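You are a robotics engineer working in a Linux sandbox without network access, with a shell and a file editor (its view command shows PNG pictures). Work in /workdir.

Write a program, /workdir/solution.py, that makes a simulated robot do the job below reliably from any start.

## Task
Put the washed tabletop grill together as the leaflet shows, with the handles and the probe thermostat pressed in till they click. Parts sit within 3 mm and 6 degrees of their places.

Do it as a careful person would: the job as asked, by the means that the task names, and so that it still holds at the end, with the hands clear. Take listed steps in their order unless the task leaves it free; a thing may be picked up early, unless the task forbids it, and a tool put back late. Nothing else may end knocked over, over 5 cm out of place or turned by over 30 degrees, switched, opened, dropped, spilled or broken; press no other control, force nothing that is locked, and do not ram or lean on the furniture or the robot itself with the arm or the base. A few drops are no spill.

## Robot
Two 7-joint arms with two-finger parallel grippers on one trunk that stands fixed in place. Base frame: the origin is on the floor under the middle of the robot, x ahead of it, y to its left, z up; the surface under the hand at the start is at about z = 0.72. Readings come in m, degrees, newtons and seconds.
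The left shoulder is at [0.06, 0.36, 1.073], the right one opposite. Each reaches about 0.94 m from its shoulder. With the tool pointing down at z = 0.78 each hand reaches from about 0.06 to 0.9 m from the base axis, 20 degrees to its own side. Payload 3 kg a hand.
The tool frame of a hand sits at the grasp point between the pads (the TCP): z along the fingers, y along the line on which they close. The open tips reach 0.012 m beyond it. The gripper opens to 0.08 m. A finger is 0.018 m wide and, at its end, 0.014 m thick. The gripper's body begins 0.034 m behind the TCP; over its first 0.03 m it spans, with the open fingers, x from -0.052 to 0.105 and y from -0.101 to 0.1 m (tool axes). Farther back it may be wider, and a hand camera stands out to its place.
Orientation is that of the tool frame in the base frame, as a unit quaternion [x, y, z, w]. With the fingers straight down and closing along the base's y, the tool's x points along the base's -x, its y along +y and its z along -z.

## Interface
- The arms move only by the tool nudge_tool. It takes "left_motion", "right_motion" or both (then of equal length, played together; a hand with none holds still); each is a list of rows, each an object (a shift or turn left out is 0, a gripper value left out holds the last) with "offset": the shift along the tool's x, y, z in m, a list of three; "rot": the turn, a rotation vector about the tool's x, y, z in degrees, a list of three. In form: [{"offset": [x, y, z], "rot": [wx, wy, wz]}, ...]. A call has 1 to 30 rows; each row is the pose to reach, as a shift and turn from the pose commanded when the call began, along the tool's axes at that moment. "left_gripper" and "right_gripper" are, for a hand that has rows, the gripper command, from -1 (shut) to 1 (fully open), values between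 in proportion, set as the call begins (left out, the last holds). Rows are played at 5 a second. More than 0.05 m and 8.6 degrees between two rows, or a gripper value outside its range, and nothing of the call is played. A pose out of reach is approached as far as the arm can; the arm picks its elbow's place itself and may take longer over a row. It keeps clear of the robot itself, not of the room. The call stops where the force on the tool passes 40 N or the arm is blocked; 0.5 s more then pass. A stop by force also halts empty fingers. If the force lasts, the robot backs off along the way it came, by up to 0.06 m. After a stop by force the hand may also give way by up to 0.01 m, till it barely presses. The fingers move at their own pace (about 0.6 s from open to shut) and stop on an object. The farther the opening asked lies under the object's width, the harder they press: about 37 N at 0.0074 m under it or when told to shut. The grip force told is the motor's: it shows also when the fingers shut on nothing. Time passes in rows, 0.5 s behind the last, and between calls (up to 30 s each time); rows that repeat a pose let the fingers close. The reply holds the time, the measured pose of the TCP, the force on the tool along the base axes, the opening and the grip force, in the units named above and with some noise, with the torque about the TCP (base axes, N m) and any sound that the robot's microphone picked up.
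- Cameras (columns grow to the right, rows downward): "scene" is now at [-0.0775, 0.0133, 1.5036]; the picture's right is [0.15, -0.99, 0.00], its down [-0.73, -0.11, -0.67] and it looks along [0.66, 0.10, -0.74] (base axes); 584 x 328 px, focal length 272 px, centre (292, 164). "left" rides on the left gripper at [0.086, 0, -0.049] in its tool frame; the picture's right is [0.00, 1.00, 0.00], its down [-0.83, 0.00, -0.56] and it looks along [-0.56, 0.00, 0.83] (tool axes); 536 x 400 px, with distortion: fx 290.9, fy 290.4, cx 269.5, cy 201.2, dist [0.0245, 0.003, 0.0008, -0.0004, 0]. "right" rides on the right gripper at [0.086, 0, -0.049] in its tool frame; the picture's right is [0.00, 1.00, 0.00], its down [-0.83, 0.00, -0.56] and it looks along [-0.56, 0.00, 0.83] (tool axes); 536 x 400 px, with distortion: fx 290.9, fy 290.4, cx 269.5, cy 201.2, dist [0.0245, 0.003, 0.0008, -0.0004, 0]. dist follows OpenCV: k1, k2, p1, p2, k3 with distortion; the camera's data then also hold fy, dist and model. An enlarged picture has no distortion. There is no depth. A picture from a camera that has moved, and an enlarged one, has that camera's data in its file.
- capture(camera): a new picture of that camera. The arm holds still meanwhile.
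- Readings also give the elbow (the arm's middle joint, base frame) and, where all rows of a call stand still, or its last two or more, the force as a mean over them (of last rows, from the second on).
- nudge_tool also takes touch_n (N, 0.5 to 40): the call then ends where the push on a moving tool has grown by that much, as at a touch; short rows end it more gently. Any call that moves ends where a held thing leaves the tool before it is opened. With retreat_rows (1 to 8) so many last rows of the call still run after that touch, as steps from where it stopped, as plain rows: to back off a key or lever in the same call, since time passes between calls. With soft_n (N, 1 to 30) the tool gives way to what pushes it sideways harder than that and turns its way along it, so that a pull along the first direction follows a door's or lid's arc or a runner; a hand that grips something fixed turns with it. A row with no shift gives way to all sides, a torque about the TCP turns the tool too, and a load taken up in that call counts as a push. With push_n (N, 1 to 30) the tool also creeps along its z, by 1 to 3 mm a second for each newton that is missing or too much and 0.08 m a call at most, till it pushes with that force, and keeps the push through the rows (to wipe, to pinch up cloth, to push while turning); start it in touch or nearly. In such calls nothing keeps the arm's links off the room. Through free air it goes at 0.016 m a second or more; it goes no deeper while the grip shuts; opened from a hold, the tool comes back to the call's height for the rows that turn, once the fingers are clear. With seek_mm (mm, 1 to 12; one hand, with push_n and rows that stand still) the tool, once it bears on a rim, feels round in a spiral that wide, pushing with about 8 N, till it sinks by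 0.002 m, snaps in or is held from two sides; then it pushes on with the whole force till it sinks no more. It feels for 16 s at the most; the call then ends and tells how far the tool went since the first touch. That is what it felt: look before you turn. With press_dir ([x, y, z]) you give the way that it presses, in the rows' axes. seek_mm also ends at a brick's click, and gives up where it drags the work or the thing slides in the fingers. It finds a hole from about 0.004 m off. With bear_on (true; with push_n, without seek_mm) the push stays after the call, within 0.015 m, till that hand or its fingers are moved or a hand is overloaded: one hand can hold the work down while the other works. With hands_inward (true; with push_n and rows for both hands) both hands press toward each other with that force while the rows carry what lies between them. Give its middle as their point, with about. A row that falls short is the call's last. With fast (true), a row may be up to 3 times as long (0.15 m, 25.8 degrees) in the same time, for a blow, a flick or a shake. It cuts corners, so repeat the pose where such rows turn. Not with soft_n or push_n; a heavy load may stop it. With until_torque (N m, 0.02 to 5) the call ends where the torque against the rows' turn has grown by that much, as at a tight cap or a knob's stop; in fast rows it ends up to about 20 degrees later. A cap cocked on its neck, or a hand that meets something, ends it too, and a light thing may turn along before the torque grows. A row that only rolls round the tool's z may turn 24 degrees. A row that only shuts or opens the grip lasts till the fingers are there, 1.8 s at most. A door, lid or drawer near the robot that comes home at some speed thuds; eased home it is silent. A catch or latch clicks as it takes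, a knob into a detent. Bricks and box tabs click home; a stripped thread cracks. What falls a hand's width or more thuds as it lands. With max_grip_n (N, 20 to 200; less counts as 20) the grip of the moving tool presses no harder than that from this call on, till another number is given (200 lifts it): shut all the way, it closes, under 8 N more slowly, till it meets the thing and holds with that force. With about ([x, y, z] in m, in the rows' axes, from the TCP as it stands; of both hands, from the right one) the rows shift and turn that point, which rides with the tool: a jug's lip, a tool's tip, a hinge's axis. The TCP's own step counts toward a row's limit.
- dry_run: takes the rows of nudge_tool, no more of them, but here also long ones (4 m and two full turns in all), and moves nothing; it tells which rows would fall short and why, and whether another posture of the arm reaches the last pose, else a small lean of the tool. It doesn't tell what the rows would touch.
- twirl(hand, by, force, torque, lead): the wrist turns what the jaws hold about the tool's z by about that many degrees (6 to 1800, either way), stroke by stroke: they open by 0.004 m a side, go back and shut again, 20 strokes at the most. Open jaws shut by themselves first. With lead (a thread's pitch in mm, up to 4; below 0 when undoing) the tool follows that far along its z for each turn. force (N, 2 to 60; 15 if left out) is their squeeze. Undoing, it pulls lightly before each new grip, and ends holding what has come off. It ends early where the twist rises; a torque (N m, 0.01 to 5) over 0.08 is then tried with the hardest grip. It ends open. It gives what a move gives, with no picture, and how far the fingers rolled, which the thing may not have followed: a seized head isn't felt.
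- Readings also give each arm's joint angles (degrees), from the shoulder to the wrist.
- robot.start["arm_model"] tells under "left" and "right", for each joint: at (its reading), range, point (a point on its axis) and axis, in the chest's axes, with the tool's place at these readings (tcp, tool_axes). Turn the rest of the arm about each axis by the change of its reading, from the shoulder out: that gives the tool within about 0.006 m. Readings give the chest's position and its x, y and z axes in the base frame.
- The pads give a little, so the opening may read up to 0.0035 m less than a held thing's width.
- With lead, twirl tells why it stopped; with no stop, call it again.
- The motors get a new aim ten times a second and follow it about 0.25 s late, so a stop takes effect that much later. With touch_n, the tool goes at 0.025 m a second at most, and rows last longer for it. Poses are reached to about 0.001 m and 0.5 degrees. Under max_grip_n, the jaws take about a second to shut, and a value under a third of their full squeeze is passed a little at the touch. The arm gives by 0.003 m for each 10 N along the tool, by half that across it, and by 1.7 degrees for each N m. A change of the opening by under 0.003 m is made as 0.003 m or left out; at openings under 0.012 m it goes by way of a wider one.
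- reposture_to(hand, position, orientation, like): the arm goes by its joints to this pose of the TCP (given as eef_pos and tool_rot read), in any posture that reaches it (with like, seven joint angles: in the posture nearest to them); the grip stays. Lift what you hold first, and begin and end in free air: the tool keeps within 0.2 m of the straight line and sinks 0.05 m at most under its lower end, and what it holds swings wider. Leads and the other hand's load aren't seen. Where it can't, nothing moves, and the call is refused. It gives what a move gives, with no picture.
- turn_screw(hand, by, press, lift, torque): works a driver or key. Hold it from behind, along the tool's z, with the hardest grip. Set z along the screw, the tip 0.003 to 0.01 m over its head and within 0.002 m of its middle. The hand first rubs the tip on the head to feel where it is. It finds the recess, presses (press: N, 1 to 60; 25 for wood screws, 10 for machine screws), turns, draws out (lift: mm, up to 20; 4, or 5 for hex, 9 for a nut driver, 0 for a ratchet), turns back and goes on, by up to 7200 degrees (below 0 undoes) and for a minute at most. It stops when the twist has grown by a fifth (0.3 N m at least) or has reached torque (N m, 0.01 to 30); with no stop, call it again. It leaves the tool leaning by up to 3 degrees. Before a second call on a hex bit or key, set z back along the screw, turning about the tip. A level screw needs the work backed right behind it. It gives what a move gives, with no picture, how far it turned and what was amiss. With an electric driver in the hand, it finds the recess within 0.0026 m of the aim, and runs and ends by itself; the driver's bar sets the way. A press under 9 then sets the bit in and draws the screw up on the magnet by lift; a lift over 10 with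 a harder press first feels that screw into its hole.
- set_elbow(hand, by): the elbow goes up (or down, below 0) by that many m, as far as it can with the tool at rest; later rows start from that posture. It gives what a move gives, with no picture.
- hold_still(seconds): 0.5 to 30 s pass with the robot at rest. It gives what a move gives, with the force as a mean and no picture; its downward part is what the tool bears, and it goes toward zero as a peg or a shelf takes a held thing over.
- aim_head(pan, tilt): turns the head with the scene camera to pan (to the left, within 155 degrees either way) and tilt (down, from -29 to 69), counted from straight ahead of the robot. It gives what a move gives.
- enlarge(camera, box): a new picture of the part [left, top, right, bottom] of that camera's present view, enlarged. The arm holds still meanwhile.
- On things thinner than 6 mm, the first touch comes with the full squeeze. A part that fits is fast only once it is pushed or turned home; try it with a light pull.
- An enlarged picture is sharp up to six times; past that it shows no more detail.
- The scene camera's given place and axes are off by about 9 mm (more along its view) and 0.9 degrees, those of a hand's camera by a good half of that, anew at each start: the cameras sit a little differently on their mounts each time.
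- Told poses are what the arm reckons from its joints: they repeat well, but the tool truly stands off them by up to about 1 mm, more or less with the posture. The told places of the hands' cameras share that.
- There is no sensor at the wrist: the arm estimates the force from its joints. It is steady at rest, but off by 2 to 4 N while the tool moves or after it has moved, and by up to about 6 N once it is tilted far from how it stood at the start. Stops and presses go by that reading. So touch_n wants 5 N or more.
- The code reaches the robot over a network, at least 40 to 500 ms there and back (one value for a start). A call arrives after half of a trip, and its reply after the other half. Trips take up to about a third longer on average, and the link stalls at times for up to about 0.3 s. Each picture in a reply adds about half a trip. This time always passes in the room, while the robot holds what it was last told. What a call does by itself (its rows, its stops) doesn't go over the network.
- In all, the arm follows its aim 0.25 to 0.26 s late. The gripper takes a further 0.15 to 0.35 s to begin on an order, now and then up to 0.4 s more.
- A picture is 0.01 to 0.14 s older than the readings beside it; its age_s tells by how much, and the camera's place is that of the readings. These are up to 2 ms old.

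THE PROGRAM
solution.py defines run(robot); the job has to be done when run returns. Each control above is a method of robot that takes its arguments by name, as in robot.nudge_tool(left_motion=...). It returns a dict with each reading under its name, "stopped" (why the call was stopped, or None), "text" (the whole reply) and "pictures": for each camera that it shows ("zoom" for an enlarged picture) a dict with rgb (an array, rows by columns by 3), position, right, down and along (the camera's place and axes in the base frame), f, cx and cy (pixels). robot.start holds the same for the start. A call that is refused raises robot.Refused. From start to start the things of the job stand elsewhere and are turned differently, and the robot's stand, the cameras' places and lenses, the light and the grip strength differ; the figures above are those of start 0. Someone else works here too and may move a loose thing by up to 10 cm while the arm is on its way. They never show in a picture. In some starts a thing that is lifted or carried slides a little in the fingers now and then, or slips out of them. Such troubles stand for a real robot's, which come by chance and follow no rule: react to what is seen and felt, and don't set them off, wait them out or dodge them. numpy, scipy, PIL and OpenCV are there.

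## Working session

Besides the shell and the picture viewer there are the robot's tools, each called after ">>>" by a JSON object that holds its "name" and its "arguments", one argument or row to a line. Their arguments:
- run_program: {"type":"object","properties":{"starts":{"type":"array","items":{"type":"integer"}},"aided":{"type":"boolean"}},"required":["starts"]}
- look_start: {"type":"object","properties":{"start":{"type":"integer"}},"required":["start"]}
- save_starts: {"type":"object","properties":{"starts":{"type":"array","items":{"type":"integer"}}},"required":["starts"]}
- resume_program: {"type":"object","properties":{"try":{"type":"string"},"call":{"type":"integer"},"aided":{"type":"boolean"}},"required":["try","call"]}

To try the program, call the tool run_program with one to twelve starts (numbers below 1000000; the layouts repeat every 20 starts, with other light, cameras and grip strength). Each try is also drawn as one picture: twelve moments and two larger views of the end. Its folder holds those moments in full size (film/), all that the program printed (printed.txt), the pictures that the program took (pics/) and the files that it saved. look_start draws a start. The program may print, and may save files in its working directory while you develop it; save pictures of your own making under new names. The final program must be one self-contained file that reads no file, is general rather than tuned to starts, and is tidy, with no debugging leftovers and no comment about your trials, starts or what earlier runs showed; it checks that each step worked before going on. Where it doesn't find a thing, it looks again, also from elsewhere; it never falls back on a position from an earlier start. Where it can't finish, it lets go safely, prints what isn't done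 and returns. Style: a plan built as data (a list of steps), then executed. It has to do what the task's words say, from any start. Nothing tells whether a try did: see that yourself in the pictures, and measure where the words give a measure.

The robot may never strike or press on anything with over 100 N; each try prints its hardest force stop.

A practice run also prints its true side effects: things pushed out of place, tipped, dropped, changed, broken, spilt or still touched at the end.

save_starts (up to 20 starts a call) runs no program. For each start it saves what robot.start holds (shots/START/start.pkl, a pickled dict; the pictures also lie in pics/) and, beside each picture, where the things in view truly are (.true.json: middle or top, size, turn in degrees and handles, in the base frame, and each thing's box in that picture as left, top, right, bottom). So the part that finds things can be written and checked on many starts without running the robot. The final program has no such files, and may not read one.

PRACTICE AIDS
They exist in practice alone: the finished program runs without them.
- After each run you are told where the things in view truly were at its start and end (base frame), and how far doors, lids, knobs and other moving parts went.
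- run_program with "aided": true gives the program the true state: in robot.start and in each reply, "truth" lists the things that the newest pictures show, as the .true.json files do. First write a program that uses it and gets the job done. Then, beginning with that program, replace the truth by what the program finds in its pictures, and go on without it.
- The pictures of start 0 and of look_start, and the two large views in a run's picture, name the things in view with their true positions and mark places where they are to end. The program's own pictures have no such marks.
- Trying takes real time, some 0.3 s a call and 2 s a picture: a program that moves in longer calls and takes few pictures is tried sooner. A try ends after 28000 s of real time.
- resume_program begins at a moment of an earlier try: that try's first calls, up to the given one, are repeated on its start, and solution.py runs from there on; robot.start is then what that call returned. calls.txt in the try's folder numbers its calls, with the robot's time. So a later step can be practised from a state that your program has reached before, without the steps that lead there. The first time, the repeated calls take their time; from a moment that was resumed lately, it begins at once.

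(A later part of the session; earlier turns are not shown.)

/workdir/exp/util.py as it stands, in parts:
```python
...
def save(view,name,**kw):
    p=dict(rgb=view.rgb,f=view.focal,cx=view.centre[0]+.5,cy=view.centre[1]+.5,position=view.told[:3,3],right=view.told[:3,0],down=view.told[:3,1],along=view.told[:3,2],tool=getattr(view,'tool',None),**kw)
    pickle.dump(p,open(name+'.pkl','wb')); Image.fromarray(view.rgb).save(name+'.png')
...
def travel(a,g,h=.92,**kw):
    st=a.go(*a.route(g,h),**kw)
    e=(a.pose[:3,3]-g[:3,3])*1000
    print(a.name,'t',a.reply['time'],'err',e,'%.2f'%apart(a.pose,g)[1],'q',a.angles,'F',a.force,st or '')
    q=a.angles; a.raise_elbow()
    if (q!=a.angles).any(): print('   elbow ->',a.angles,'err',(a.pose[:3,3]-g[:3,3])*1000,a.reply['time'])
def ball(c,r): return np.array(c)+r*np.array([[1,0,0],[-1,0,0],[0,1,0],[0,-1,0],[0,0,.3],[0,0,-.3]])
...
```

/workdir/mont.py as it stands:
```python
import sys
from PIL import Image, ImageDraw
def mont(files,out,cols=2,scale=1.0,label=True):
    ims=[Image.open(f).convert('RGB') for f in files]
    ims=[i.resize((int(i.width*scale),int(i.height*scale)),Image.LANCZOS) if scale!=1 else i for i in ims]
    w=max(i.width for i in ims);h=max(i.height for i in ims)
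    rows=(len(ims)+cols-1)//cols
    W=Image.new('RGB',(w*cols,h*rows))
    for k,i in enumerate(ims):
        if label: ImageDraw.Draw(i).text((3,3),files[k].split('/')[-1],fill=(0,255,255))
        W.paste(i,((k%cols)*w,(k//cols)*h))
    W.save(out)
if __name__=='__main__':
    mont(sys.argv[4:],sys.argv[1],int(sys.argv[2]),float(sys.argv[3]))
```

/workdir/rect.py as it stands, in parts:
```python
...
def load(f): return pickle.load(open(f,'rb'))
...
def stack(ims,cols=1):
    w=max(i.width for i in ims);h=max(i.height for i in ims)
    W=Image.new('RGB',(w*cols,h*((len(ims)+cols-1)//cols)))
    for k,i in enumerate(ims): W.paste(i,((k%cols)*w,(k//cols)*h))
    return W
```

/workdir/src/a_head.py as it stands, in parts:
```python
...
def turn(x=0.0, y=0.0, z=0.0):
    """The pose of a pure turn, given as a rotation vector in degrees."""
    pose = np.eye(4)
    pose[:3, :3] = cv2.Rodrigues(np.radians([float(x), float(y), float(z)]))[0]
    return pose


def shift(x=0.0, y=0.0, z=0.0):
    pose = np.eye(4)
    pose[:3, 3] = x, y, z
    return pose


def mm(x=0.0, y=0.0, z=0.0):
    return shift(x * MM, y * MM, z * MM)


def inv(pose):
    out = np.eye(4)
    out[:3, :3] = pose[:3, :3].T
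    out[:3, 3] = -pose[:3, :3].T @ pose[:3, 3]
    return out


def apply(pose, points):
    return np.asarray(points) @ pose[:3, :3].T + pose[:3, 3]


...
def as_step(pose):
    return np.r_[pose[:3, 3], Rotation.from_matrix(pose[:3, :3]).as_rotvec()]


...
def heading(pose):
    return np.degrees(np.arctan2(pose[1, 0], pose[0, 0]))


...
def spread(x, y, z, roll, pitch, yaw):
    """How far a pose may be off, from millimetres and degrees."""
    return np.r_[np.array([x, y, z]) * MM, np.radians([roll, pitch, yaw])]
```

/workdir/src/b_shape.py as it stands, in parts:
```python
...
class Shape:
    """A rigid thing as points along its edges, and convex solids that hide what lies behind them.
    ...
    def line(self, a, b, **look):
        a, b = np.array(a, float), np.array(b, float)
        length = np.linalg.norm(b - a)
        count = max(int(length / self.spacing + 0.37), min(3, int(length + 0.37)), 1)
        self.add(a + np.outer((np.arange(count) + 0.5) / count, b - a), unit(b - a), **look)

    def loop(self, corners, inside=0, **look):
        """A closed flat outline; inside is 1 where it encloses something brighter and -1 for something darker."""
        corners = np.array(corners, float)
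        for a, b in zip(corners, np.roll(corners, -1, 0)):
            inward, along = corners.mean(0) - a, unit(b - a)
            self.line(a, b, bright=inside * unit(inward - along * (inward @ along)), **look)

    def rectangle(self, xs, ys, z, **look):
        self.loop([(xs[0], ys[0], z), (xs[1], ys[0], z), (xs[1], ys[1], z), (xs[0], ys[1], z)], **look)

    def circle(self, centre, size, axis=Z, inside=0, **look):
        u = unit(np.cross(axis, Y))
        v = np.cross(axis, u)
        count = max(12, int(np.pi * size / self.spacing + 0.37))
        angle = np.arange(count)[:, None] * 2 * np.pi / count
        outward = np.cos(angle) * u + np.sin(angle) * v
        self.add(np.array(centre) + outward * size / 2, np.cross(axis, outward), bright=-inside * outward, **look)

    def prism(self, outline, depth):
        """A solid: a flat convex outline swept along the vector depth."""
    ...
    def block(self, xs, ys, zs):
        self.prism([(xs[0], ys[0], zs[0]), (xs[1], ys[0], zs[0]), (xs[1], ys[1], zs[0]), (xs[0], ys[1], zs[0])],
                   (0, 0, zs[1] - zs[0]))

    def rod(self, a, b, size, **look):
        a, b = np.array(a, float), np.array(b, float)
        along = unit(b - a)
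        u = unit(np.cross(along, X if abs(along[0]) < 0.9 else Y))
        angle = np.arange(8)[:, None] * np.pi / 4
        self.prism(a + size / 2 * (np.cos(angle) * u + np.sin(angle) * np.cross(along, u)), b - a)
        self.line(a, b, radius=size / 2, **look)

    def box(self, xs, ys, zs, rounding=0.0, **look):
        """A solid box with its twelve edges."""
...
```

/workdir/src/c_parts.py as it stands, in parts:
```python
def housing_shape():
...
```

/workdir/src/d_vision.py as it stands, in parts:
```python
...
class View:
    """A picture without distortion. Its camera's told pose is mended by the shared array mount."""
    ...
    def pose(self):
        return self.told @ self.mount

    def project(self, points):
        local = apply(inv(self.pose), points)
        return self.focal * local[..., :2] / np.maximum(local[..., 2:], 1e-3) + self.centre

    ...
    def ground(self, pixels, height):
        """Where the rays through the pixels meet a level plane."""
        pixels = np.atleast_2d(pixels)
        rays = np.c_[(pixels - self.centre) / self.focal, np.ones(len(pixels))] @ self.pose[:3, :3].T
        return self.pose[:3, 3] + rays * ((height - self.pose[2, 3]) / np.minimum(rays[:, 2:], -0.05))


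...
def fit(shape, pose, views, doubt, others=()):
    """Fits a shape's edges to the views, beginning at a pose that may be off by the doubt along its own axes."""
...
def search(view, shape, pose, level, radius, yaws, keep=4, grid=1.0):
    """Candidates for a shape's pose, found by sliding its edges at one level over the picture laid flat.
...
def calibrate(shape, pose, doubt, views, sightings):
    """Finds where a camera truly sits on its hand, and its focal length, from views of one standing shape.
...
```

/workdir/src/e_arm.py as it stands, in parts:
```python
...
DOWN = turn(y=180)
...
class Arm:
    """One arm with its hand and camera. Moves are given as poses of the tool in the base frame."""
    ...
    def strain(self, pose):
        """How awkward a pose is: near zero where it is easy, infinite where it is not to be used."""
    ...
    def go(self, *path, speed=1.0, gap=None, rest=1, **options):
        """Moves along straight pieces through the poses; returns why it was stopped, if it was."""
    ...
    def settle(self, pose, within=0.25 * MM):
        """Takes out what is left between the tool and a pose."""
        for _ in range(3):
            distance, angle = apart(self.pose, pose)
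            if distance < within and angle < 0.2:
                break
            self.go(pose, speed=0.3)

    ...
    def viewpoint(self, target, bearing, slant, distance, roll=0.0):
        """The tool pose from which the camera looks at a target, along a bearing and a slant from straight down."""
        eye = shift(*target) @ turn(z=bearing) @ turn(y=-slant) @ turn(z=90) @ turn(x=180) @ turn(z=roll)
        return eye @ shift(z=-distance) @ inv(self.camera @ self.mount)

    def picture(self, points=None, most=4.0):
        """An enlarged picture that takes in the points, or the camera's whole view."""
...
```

View /workdir/tmp/m.png

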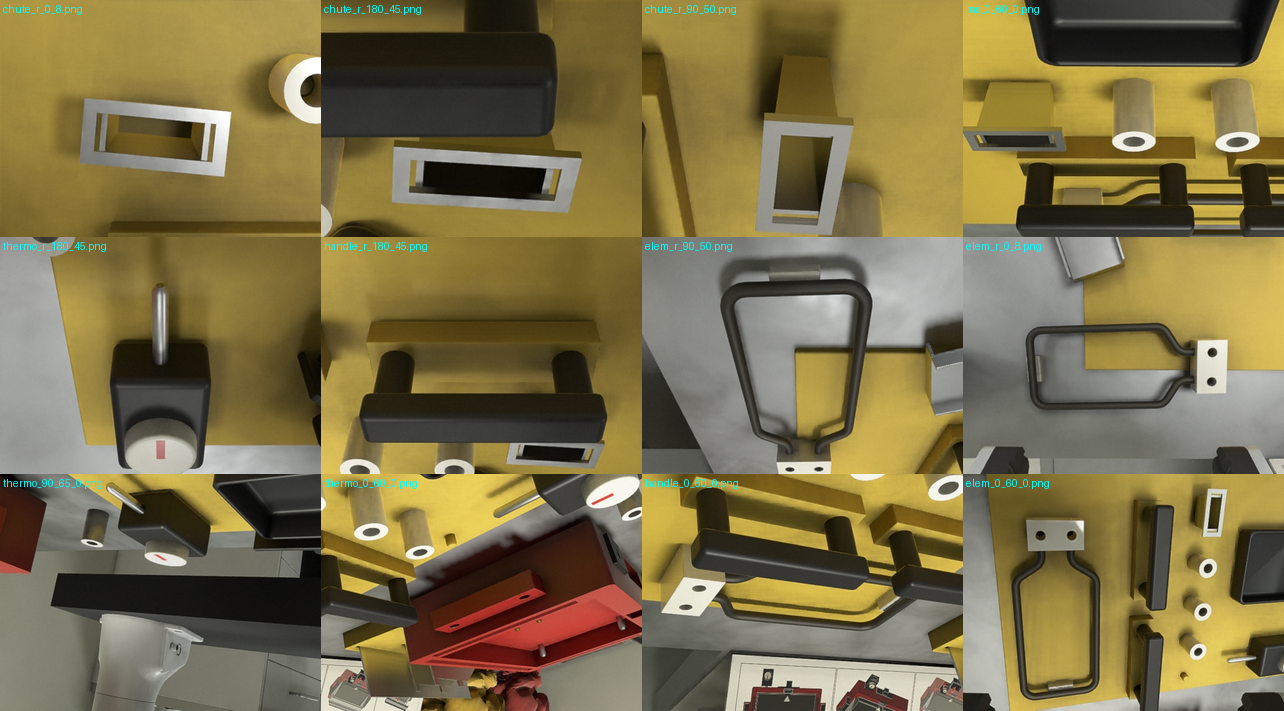

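```bash
cd /workdir; cat exp/e3.py | head -30; cat >> src/c_parts.py <<'E'
def chute_shape():
    s = Shape(1.5)
    s.block((-9, 9), (-20, 20), (24, 26))
    s.block((-5.1, 5.1), (-13, 13), (0, 24))
    s.rectangle((-9, 9), (-20, 20), 26, inside=1)
    s.rectangle((-5.3, 5.3), (-16.3, 16.3), 26, inside=-1)
    s.rectangle((-9, 9), (-20, 20), 24)
    s.rectangle((-5.1, 5.1), (-13, 13), 0)
    for i, j in itertools.product((1, -1), repeat=2):
        s.line((5.1 * i, 13 * j, 0), (7 * i, 15 * j, 24))
    return s


def reflector_shape():
    s = Shape(3)
    s.block((-70, 70), (-110, 110), (0, 1.3))
    s.box((-1.5, 1.5), (-20, 20), (1.3, 19))
    s.rectangle((-70, 70), (-110, 110), 11)
    s.rectangle((-68, 68), (-108, 108), 11)
    s.rectangle((-70, 70), (-110, 110), 0)
    for side in (1, -1):
        s.block(sorted((70 * side, 68 * side)), (-110, 110), (0, 11))
        s.block((-70, 70), sorted((110 * side, 108 * side)), (0, 11))
        s.circle((12 * side, -74, 1.3), 9.2, mark=1)
        for end in (1, -1):
            s.circle((55 * side, 95 * end, 1.3), 10.8)
    return s


def insulator_shape():
    s = Shape(1.5)
    s.rod((0, 0, 0), (0, 0, 26), 18)
    for z in (0, 26):
        s.circle((0, 0, z), 18, inside=z > 0)
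        s.circle((0, 0, z), 9, inside=-1)
    return s


def element_shape():
    s = Shape(2)
    s.box((-22, 22), (-12, 12), (0, 22))
    s.box((-11.5, 11.5), (143, 155), (0, 12))
    s.rod((-22, 151, 15), (22, 151, 15), 6.5, glare=-1)
    for side in (1, -1):
        s.circle((12 * side, 0, 22), 7.6, inside=-1)
        s.rod((12 * side, 12, 15), (12 * side, 21, 15), 6.5, glare=-1)
        s.rod((16 * side, 28, 15), (28 * side, 39, 15), 6.5, glare=-1)
        s.rod((32.4 * side, 48, 15), (32.4 * side, 141, 15), 6.5, glare=-1)
    return s


def plate_shape():
    s = Shape(3)
    s.block((-79.5, 81), (-120, 120), (10, 14))
    s.box((77, 81), (-120, 120), (10, 26))
    s.loop([(-72, 0, 14), (-50.7, 12.3, 14), (-50.7, -12.3, 14)], inside=1, mark=1)
    for side in (1, -1):
        s.box((-81, -77), sorted((12 * side, 120 * side)), (10, 26))
        s.box((-77, 77), sorted((116 * side, 120 * side)), (10, 26))
    return s


def handle_shape():
    s = Shape(2)
    s.box((-43, 43), (-8, 8), (34, 46), rounding=2.5, glare=-1)
    for side in (1, -1):
        s.rod((34 * side, 0, 12), (34 * side, 0, 34), 14, glare=-1)
        s.circle((34 * side, 0, 12), 14, inside=-1)
    return s


def side_guard_shape():
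    s = Shape(2)
    s.prism([(-70, -1, 0), (70, -1, 0), (70, -1, 62), (-15, -1, 62), (-70, -1, 30)], (0, 2, 0))
    s.box((1, 13), (-1, 1), (62, 70), mark=1)
    s.box((63, 70), (-1, 1), (62, 70), mark=1)
    for y in (1, -1):
        for a, b in (((70, 20), (70, 62)), ((63, 62), (13, 62)), ((1, 62), (-15, 62)), ((-15, 62), (-70, 30)),
                     ((-70, 30), (-70, 20))):
            s.line((a[0], y, a[1]), (b[0], y, b[1]))
    return s


def back_guard_shape():
    s = Shape(2.5)
    s.block((-120, 120), (-1, 1), (0, 70))
    for y in (1, -1):
        s.line((-120, y, 70), (120, y, 70))
        for x in (120, -120):
            s.line((x, y, 20), (x, y, 70), mark=1)
    return s


def warmer_shape():
    s = Shape(3)
    s.block((-23, 23), (-139, 139), (10, 11.5))
    for side in (1, -1):
        s.box(sorted((23 * side, 21.5 * side)), (-139, 139), (10, 20))
        s.box((-23, 23), sorted((139 * side, 137.5 * side)), (0, 11.5), mark=1)
    return s


def thermostat_shape():
    s = Shape(2)
    s.box((-60, 0), (-20, 20), (0, 28), rounding=4, glare=-1)
    s.rod((0, 0, 16), (33, 0, 16), 5)
    s.rod((-36, 0, 28), (-36, 0, 34), 30.5)
    s.circle((-36, 0, 34.5), 30, inside=1, mark=1)
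    return s


def cup_shape():
    s = Shape(2)
    s.block((-27, 49.6), (-35.7, 35.7), (1, 20.5))
    s.box((-31, -27.2), (-44, 44), (0, 26), rounding=1, glare=-1)
    s.box((-51.5, -29), (-11, 11), (13, 22), rounding=3, glare=-1, mark=1)
    s.line((50.9, -30, 20.5), (50.9, 30, 20.5), radius=0.5, faces=(X, Z), glare=-1)
    s.line((48.4, -30, 2.5), (48.4, 30, 2.5), radius=2, faces=(X, -Z), glare=-1)
    for side in (1, -1):
        s.line((-20, 37 * side, 20.5), (44, 37 * side, 20.5), radius=0.5, faces=(side * Y, Z), glare=-1)
        s.line((-20, 34.5 * side, 2.5), (44, 34.5 * side, 2.5), radius=2, faces=(side * Y, -Z), glare=-1)
        s.line((45.4, 31.5 * side, 3), (45.4, 31.5 * side, 20), radius=6, faces=(side * Y, X), glare=-1)
    return s


def finger_shape(gap):
    """Both fingers in the tool's frame, at an opening in millimetres."""
    s = Shape(3)
    for side in (1, -1):
        near = gap / 2
        s.box((-9, 9), sorted((near * side, (near + 14) * side)), (-7, 12))
        s.prism([(-10.5, (near + y) * side, z) for y, z in ((1, -7), (15, -7), (28, -34), (6, -34))], (21, 0, 0))
    return s


E
cat > exp/t.py <<'E'
from exp.cal import *
def wire(v,s,pose,im):
    for c in s.corners:
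        n=len(c)//2; p=v.project(apply(pose,c))
        for i in range(n):
            for a,b in((i,(i+1)%n),(n+i,n+(i+1)%n),(i,n+i)): cv2.line(im,tuple((p[a]*16).astype(int).tolist()),tuple((p[b]*16).astype(int).tolist()),(0,255,0),1,cv2.LINE_AA,4)
ims=[]
M,k=pickle.load(open('runs/006_start5/cal_l.p','rb'))
for f,g in(('runs/007_start5/held_plate.pkl',6.6),('runs/006_start5/leaf_l_0_45.pkl',80)):
    p=load(f); v=View(p,M); v.focal*=k; im=(255*(v.rgb/255.)**.6).astype('u1'); wire(v,finger_shape(g),p['tool'],im); ims.append(Image.fromarray(im).crop((0,270,536,396)).resize((1072,252),3))
stack(ims,1).save('tmp/m.png')
E
./py exp/t.py
```

```text
def run(robot):
    L,R=Arm(robot,'left'),Arm(robot,'right')
    print(L.camera,R.camera)
    travel(L,shift(.42,.48,1.02)@DOWN)
    H=np.array([.515,.065,.77])
    for az,el,roll in((0,15,0),(60,34,0),(120,34,0),(180,25,0),(-50,30,0),(10,48,0)): view(R,'hous',H,az,el,.3,.17,roll)
    view(R,'socket',[.411,-.027,.74],0,50,.15,.04); view(R,'socket',[.411,-.027,.74],50,55,.15,.04)
    view(R,'slot',[.515,-.064,.77],0,30,.15,.04);view(R,'slot',[.515,-.064,.77],90,15,.15,.04)
    for name,P,r in(('chute',[.513,-.323,.74],.03),('handle',[.555,-.292,.75],.055),('elem',[.68,-.376,.735],.1),('warm',[.47,-.439,.733],.15),('cup',[.406,-.282,.74],.07),('thermo',[.407,-.17,.74],.06)):
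        for az,el in((0,8),(0,45),(90,50),(180,45),(-70,50)):
            view(R,name,P,az,el,.2 if r<.12 else .24,r)
    travel(R,shift(.42,-.45,1.02)@DOWN)
    view(L,'leaf',[.76,.06,.80],0,45,.33,0,h=.95); view(L,'leaf',[.76,.06,.78],-60,34,.33,0,h=.95);view(L,'leaf',[.76,.06,.78],-90,34,.36,0,h=.95)
    view(L,'rack',[.67,.067,.77],0,15,.22,.14);view(L,'rack',[.67,.067,.77],0,45,.22,.14);view(L,'rack',[.67,.067,.77],-60,30,.22,.14);view(L,'rack',[.67,.067,.77],50,30,.22,.14)
    for az,el in((0,15),(60,34),(-120,34),(-180,25),(-50,30)): view(L,'hous',H,az,el,.3,.17)
    for az,el in((0,8),(0,40),(90,45),(-180,45),(-70,40)): view(L,'refl',[.649,.468,.735],az,el,.22,.125)
    for az,el in((0,8),(90,45),(-180,45),(-70,40)): view(L,'plate',[.435,.406,.74],az,el,.24,.135)
    travel(L,shift(.42,.48,1.02)@DOWN)
```

View /workdir/tmp/m.png

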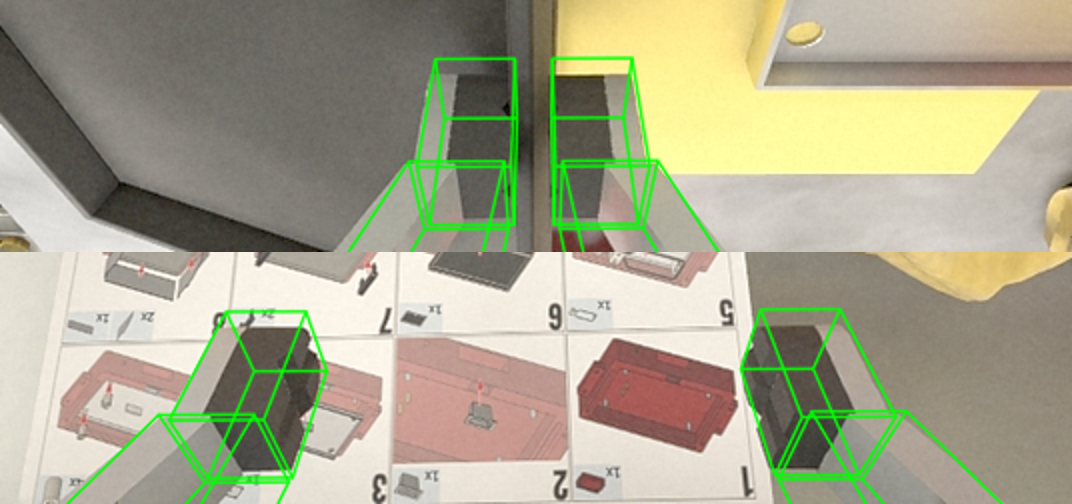

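```bash
cd /workdir; cat > exp/base1.py <<'E'
HOUSING=housing_shape()
def find_housing(robot):
    view=View(robot.capture(camera='scene')['pictures']['scene'])
    r,g,b=np.moveaxis(view.smooth,2,0)
    mask=cv2.morphologyEx(((r>1.9*g)&(r>1.9*b)&(r>40)).astype('u1'),cv2.MORPH_CLOSE,np.ones((3,3)))
    n,_,st,ce=cv2.connectedComponentsWithStats(mask); fs=[]
    for i in np.argsort(-st[1:,4])[:3]+1:
        c=view.ground(ce[i],.76)[0]
        for p in search(view,HOUSING,shift(c[0],c[1],.72),(60,63),.06,np.arange(-20,21,2),keep=2,grid=3):
            fs.append(fit(HOUSING,p,[view],spread(6,6,4,.5,.5,2)))
    print('scene',[round(f.score,2) for f in fs]); return max(fs,key=lambda f:f.score).pose
def calib(a,H,first=True):
    views=[];S=[]; c=apply(H,[0,0,.05])
    for az,el in((0,15),(50,30),(-60,34),(-120,34),(-180,25)):
        g=a.viewpoint(c,az*a.side,el,.3)
        if a.strain(g)>4: print('skip',az); continue
        travel(a,g,.9); v=a.picture(ball(c,.17)); v.blockers=[(finger_shape(80),v.tool)]
        fs=[fit(HOUSING,p,[v],spread(4,4,6,.8,.8,.8)) for p in search(v,HOUSING,H,(60,63),.03,np.arange(-3,3.1,1),keep=3,grid=1.5)]
        views.append(v); S.append(max(fs,key=lambda f:f.score).pose)
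    H0=shift(H[0,3],H[1,3],.72)@turn(z=heading(H))
    H,k,ok=calibrate(HOUSING,H0,spread(20,20,10,.3,.3,5),views,S); a.focal_scale=k
    print('H',H[:3,3]*1000,np.degrees(as_step(H)[3:]),'mount',as_step(a.mount)[:3]*1000,np.degrees(as_step(a.mount)[3:]),k,ok)
    pickle.dump((a.mount,k),open(f'cal_{a.name[0]}.p','wb'))
    return H
def grasp(p,yaw,tilt=0,roll=0): return mm(*p)@turn(z=yaw)@DOWN@turn(y=tilt)@turn(x=roll)
def shot(a,pts=None,name=None):
    v=a.picture(pts); v.blockers=[(finger_shape(a.opening),v.tool)]
    if name:
        v.focal/=a.focal_scale; save(v,name); v.focal*=a.focal_scale
    return v
def rel(A,B): s=as_step(inv(A)@B); return np.r_[s[:3]*1000,np.degrees(s[3:])]
def torque(a): return np.array(a.reply[a.name+'_wrist_torque'])
E
cat > exp/e5.py <<'E'
def run(robot):
    L,R=Arm(robot,'left'),Arm(robot,'right')
    travel(R,shift(.42,-.45,1.02)@DOWN); travel(L,shift(.42,.48,1.02)@DOWN)
    H=find_housing(robot); print(H[:3,3],heading(H)); H=calib(L,H)
    S=plate_shape(); P=shift(.435,.406,.726)@turn(z=4); a=L
    for roll,cx,cz in((0,79,20),(12,79,19.5),(20,79,19)):
        G=grasp((cx,0,cz),-90,0,roll)@mm(z=-3)
        print('--- roll',roll,'tool z in plate',G[:3,2])
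        travel(a,mm(z=80)@P@G,.9,gap=14); v=shot(a)
        f=max([fit(S,p,[v],spread(3,3,1,.3,.3,2)) for p in search(v,S,P,(25,27),.03,np.arange(-6,7,1),grid=1.5)],key=lambda f:f.score); P=f.pose; print('plate',P[:3,3]*1000,np.degrees(as_step(P)[3:]),f.score)
        P=shift(*P[:3,3])@turn(z=heading(P))
        g=P@G; a.go(g@mm(z=-12),speed=.5); a.settle(g@mm(z=-12)); 
        print(a.go(g@mm(z=8),speed=.02,touch_n=5),rel(g,a.pose),a.force)
        g=a.pose@mm(z=-1.0); a.go(g,speed=.1,rest=3); print('free',rel(P@G,a.pose),a.force)
        a.go(a.pose,gap=0,rest=5); g=a.pose; f0,t0=a.force,torque(a); print('gap',a.opening,a.reply['left_gripper_force'],f0,t0,rel(P@G,a.pose))
        I=inv(a.pose)@P
        for z in(4,10,20,35):
            st=a.go(mm(z=z)@g,speed=.08,rest=3); v=shot(a,name=f'p_{roll}_{z}')
            f=fit(S,v.tool@I,[v],spread(1.5,1,4,1,4,.5)); I=inv(v.tool)@f.pose
            print(z,st,'gap',a.opening,'F',a.force-f0,'T',torque(a)-t0,'tool',rel(g,a.pose),'plate',rel(P,f.pose),round(f.score,2))
            if st: break
        if not st:
            a.reply=robot.hold_still(seconds=8); v=shot(a); f=fit(S,v.tool@I,[v],spread(1.5,1,4,1,4,.5)); print('held gap',a.opening,a.force-f0,torque(a)-t0,rel(P,f.pose))
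            print(a.go(mm(z=.5)@g,speed=.1,touch_n=12))
        a.go(a.pose,gap=14,rest=4); a.go(a.pose@mm(z=-40),speed=.3)
E
./mk exp/base1.py exp/e5.py
```

```text
(no output)
```

>>> {"name": "run_program", "arguments": {
  "starts": [5]
}}

```text
start 5: the program ran to its end; ended at 165 s after 79 calls; force stops 0; side effects: none; picture: runs/008_start5/film.png
truly, at the start (base frame, m): grill housing middle [0.515, 0.065, 0.751], turned -90.0 degrees; cooking plate middle [0.435, 0.406, 0.739], turned -86.0 degrees; heat reflector middle [0.649, 0.468, 0.735], turned -86.0 degrees; insulator middle [0.483, -0.137, 0.739], turned 88.0 degrees; insulator middle [0.512, -0.194, 0.739], turned -172.0 degrees; insulator middle [0.5, -0.236, 0.739], turned -90.0 degrees; insulator middle [0.5, -0.279, 0.739], turned -90.0 degrees; heating element middle [0.68, -0.376, 0.734], turned 92.0 degrees; grease chute middle [0.513, -0.323, 0.739], turned 85.0 degrees; grease cup middle [0.406, -0.282, 0.739], turned -130.0 degrees; bun warmer middle [0.47, -0.439, 0.733], turned 18.0 degrees; long splash guard middle [0.698, 0.068, 0.759], turned -89.0 degrees; sloped splash guard middle [0.673, 0.067, 0.759], turned -89.0 degrees; sloped splash guard middle [0.648, 0.066, 0.759], turned -89.0 degrees; carrying handle middle [0.555, -0.182, 0.751], turned 0.0 degrees; carrying handle middle [0.555, -0.292, 0.751], turned 0.0 degrees
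truly, at the end (base frame, m): grill housing middle [0.515, 0.065, 0.751], turned -90.0 degrees; cooking plate middle [0.432, 0.405, 0.739], turned -86.0 degrees; heat reflector middle [0.649, 0.468, 0.735], turned -86.0 degrees; insulator middle [0.483, -0.137, 0.739], turned 88.0 degrees; insulator middle [0.512, -0.194, 0.739], turned -172.0 degrees; insulator middle [0.5, -0.236, 0.739], turned -90.0 degrees; insulator middle [0.5, -0.279, 0.739], turned -90.0 degrees; heating element middle [0.68, -0.376, 0.734], turned 92.0 degrees; grease chute middle [0.513, -0.323, 0.739], turned 85.0 degrees; grease cup middle [0.406, -0.282, 0.739], turned -130.0 degrees; bun warmer middle [0.47, -0.439, 0.733], turned 18.0 degrees; long splash guard middle [0.698, 0.068, 0.759], turned -89.0 degrees; sloped splash guard middle [0.673, 0.067, 0.759], turned -89.0 degrees; sloped splash guard middle [0.648, 0.066, 0.759], turned -89.0 degrees; carrying handle middle [0.555, -0.182, 0.751], turned 0.0 degrees; carrying handle middle [0.555, -0.292, 0.751], turned 0.0 degrees
-0.    0.48] 0.36 q [  4.5  16.1 -10.3 137.1   3.8  39.  -94.9] F [ 1.2 -0.7  0.4] 
plate [433.52 405.05 725.92] [-0.07 -0.08  4.11] 0.8621428126099822
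stopped in row 17 (left hand): the force on the tool changed by as much as was asked; the commanded pose now lies on the row's line, as far along as the tool got [-0.4   0.16 -1.3  -0.22  0.   -0.12] [ 0.3 -0.1  0.1]
free [-0.39 -0.16 -2.36 -0.22  0.   -0.12] [ 0.5 -0.1 -0.3]
gap 5.7 34.7 [ 1.4  0.1 -0.5] [-0.23 -0.35 -0.05] [-0.41  0.17 -2.23 -1.04 -0.02 -0.04]
4 None gap 5.7 F [-1.3 -0.1 -5.5] T [ 0.15 -0.1   0.03] tool [-0.09 -0.64 -2.22 -0.   -0.02 -0.16] plate [-1.52 -1.15 -4.53 -0.03 -0.75  0.27] 0.63
10 None gap 5.7 F [-1.3 -1.1 -6. ] T [ 0.31 -0.06 -0.03] tool [  0.26  -1.77 -11.88   0.57   0.09  -0.09] plate [-1.03 -1.38  4.36 -0.37 -0.65  0.41] 0.62
20 None gap 5.7 F [-0.5 -0.5 -4.9] T [ 0.33  0.05 -0.04] tool [  0.5   -3.73 -19.45   0.26  -0.36   0.36] plate [-1.92 -0.84 10.99 -1.13 -0.56  0.01] 0.66
35 None gap 5.7 F [-0.5 -0.4 -6.4] T [0.34 0.12 0.07] tool [ -0.1   -6.78 -34.44   0.08   0.07  -0.17] plate [-1.84 -1.99 25.61 -0.76 -0.93  0.57] 0.66
held gap 5.7 [-0.4 -0.4 -6.5] [0.35 0.13 0.07] [-1.83 -2.07 25.81 -0.47 -0.68  0.58]
None
--- roll 20 tool z in plate [-0.34 -0.   -0.94]
left t 120.9 err [-0.74 -0.4  -0.34] 0.31 q [  4.1  19.2 -10.  131.4   3.4  49.3 -94.5] F [ 1.3 -1.1  1.1] 
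plate [432.55 404.42 725.95] [-0.15 -0.09  4.63] 0.8325146134650241
stopped in row 17 (left hand): the force on the tool changed by as much as was asked; the commanded pose now lies on the row's line, as far along as the tool got [ 0.41  0.06 -0.48  0.21  0.18  0.07] [ 1.5 -0.2  0.9]
free [-0.6  -0.33 -1.61  0.14  0.1   0.08] [1.4 0.  0.2]
gap 7.7 35.3 [ 2.8 -0.7  0.5] [-0.06 -0.3   0.02] [-0.35  0.38 -1.76 -0.59 -0.3   0.32]
4 None gap 7.7 F [-2.  -0.3 -6.1] T [ 0.15 -0.03 -0.02] tool [ 0.22 -1.25 -2.1   0.    0.    0.  ] plate [-2.02 -0.7   5.87 -0.29  3.07 -0.17] 0.81
10 None gap 7.7 F [-1.8 -0.6 -6.4] T [ 0.21  0.05 -0.04] tool [  0.29  -3.35 -10.8    0.65   0.01  -0.09] plate [-2.9  -0.8  14.88 -0.12  4.89 -0.06] 0.8
20 None gap 7.7 F [-1.2  0.  -6.4] T [ 0.13  0.12 -0.15] tool [ -0.86  -6.12 -18.41   0.09   0.07  -0.1 ] plate [-2.63 -2.3  22.17 -0.09  4.35 -0.06] 0.8
35 None gap 7.5 F [-1.  -0.6 -6. ] T [0.2  0.15 0.03] tool [  0.09 -12.15 -33.36   0.09   0.07  -0.1 ] plate [-3.42 -0.92 38.43 -0.03  4.43 -0.08] 0.8
held gap 7.5 [-1.  -0.6 -5.9] [0.21 0.14 0.03] [-3.47 -0.99 38.59  0.05  4.59 -0.12]
None
```

```bash
cd /workdir; grep -v "^left t" runs/008_start5/printed.txt | head -24 | cut -c1-260; python3 mont.py tmp/m.png 3 0.7 runs/008_start5/p_{0,12,20}_35.png
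```

```text
right t 1.9 err [ 0.1 -0.1  0.4] 0.26 q [ -5.1 -28.   -9.  154.4  -5.1  53.4 -10. ] F [0.  0.9 2.8] 
scene [np.float64(0.84), np.float64(0.73), np.float64(0.48), np.float64(0.41), np.float64(0.47), np.float64(0.53)]
[0.51 0.09 0.72] 0.08903755174015775
H [514.69  64.24 720.47] [-0.07 -0.06  0.01] mount [ 0.74 -5.48 -7.54] [0.45 0.29 0.06] 0.9962135282721147 0.9107296137339056
--- roll 0 tool z in plate [ 0. -0. -1.]
plate [434.77 404.99 726.18] [-0.06 -0.05  4.33] 0.8781493469366076
stopped in row 15 (left hand): the force on the tool changed by as much as was asked; the commanded pose now lies on the row's line, as far along as the tool got [ 0.52  0.3  -2.22 -0.01  0.32 -0.13] [ 0.6 -0.2  0. ]
free [ 0.27 -0.32 -3.02 -0.01  0.32 -0.13] [ 0.8 -0.4  0. ]
gap 4.0 35.5 [ 0.7 -0.6  0.1] [0.32 0.09 0.1 ] [ 0.26 -0.22 -3.22 -0.01  0.16  0.12]
4 None gap 4.0 F [-0.5 -0.5 -4.4] T [ 0.08 -0.18 -0.16] tool [ 0.02 -0.2  -2.4  -0.32 -0.01  0.08] plate [-1.04 -0.54  0.02 -0.3  -0.76 -0.26] 0.82
10 None gap 4.0 F [ 0.3  0.5 -5.9] T [-0.29 -0.41 -0.16] tool [  0.27   0.92 -11.8    0.24   0.09   0.08] plate [ 0.1  -0.54  9.64 -0.32 -0.75 -0.23] 0.87
20 None gap 4.0 F [-0.3  1.1 -6.6] T [-0.3  -0.44 -0.28] tool [ -0.05   0.09 -19.6    0.24   0.09   0.  ] plate [-0.64 -1.15 17.77 -0.46 -0.71 -0.2 ] 0.89
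35 None gap 4.199999999999999 F [-0.3  0.3 -6.5] T [-0.06 -0.48 -0.17] tool [  0.22  -0.29 -35.5    0.01  -0.32  -0.41] plate [-0.97 -1.68 33.55 -1.08 -0.9   0.31] 0.87
held gap 4.199999999999999 [-0.4  0.3 -6.6] [-0.07 -0.49 -0.17] [-1.   -1.68 33.58 -1.21 -0.91  0.3 ]
None
--- roll 12 tool z in plate [-0.21 -0.   -0.98]
plate [433.52 405.05 725.92] [-0.07 -0.08  4.11] 0.8621428126099822
stopped in row 17 (left hand): the force on the tool changed by as much as was asked; the commanded pose now lies on the row's line, as far along as the tool got [-0.4   0.16 -1.3  -0.22  0.   -0.12] [ 0.3 -0.1  0.1]
free [-0.39 -0.16 -2.36 -0.22  0.   -0.12] [ 0.5 -0.1 -0.3]
gap 5.7 34.7 [ 1.4  0.1 -0.5] [-0.23 -0.35 -0.05] [-0.41  0.17 -2.23 -1.04 -0.02 -0.04]
4 None gap 5.7 F [-1.3 -0.1 -5.5] T [ 0.15 -0.1   0.03] tool [-0.09 -0.64 -2.22 -0.   -0.02 -0.16] plate [-1.52 -1.15 -4.53 -0.03 -0.75  0.27] 0.63
10 None gap 5.7 F [-1.3 -1.1 -6. ] T [ 0.31 -0.06 -0.03] tool [  0.26  -1.77 -11.88   0.57   0.09  -0.09] plate [-1.03 -1.38  4.36 -0.37 -0.65  0.41] 0.62
20 None gap 5.7 F [-0.5 -0.5 -4.9] T [ 0.33  0.05 -0.04] tool [  0.5   -3.73 -19.45   0.26  -0.36   0.36] plate [-1.92 -0.84 10.99 -1.13 -0.56  0.01] 0.66
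35 None gap 5.7 F [-0.5 -0.4 -6.4] T [0.34 0.12 0.07] tool [ -0.1   -6.78 -34.44   0.08   0.07  -0.17] plate [-1.84 -1.99 25.61 -0.76 -0.93  0.57] 0.66
```

View /workdir/tmp/m.png

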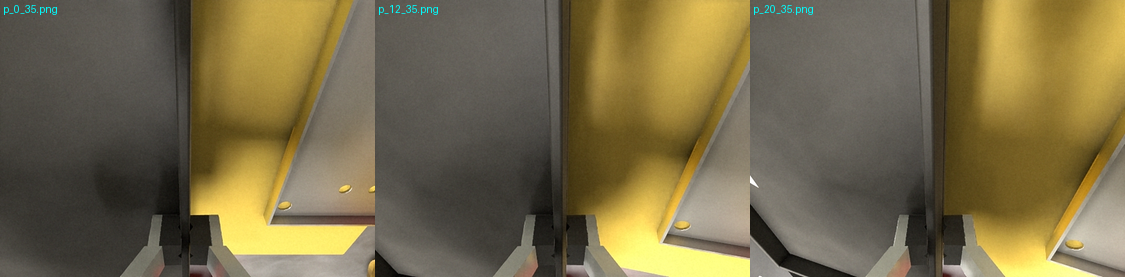

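```bash
cd /workdir
cat > exp/e6.py <<'E'
def run(robot):
    L,R=Arm(robot,'left'),Arm(robot,'right')
    travel(R,shift(.42,-.45,1.02)@DOWN); travel(L,shift(.42,.48,1.02)@DOWN)
    view=View(robot.capture(camera='scene')['pictures']['scene']); save(view,'scene')
    H=find_housing(robot)
    def station(a,name,x,y,az,el,d,r=None):
        c=apply(H,[x,y,.01]); g=a.viewpoint(c,az,el,d); s=a.strain(g)
        if s>6: print('skip',name,s); return
        travel(a,g,.95); shot(a,ball(c,r) if r else None,name+'_'+a.name[0])
    for a in(R,L):
        views=[];S=[]
        for az,el in((0,15),(50,30),(-60,34),(-120,34),(-180,25)):
            c=apply(H,[0,0,.05]); g=a.viewpoint(c,az*a.side,el,.3)
            if a.strain(g)>4: print('skip',az); continue
            travel(a,g,.9); v=shot(a,ball(c,.17),f'hous_{a.name[0]}_{az}')
            fs=[fit(HOUSING,p,[v],spread(4,4,6,.8,.8,.8)) for p in search(v,HOUSING,H,(60,63),.05,np.arange(-3,3.1,1),keep=3,grid=1.5)]
            views.append(v); S.append(max(fs,key=lambda f:f.score).pose); H=shift(*S[-1][:2,3],.72)@turn(z=heading(S[-1]))
        H,k,ok=calibrate(HOUSING,H,spread(20,20,10,.3,.3,5),views,S); a.focal_scale=k
        print('H',H[:3,3]*1000,np.degrees(as_step(H)[3:]),'mount',as_step(a.mount)[:3]*1000,np.degrees(as_step(a.mount)[3:]),k,ok)
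        pickle.dump((a.mount,k),open(f'cal_{a.name[0]}.p','wb')); pickle.dump(H,open('H.p','wb'))
        if a is R:
            station(a,'a1',.0,-.22,0,20,.34); station(a,'a2',0,-.48,0,20,.34)
            station(a,'b1',.0,-.22,90,20,.34); station(a,'b2',0,-.48,-70,20,.34)
            travel(R,shift(.42,-.45,1.02)@DOWN)
        else:
            station(a,'a3',0,.38,0,20,.36); station(a,'b3',0,.38,-80,20,.36); station(a,'a4',.16,0,0,30,.26,.19); station(a,'b4',.16,0,-50,30,.26,.19)
E
./mk exp/base1.py exp/e6.py
```

```text
(no output)
```

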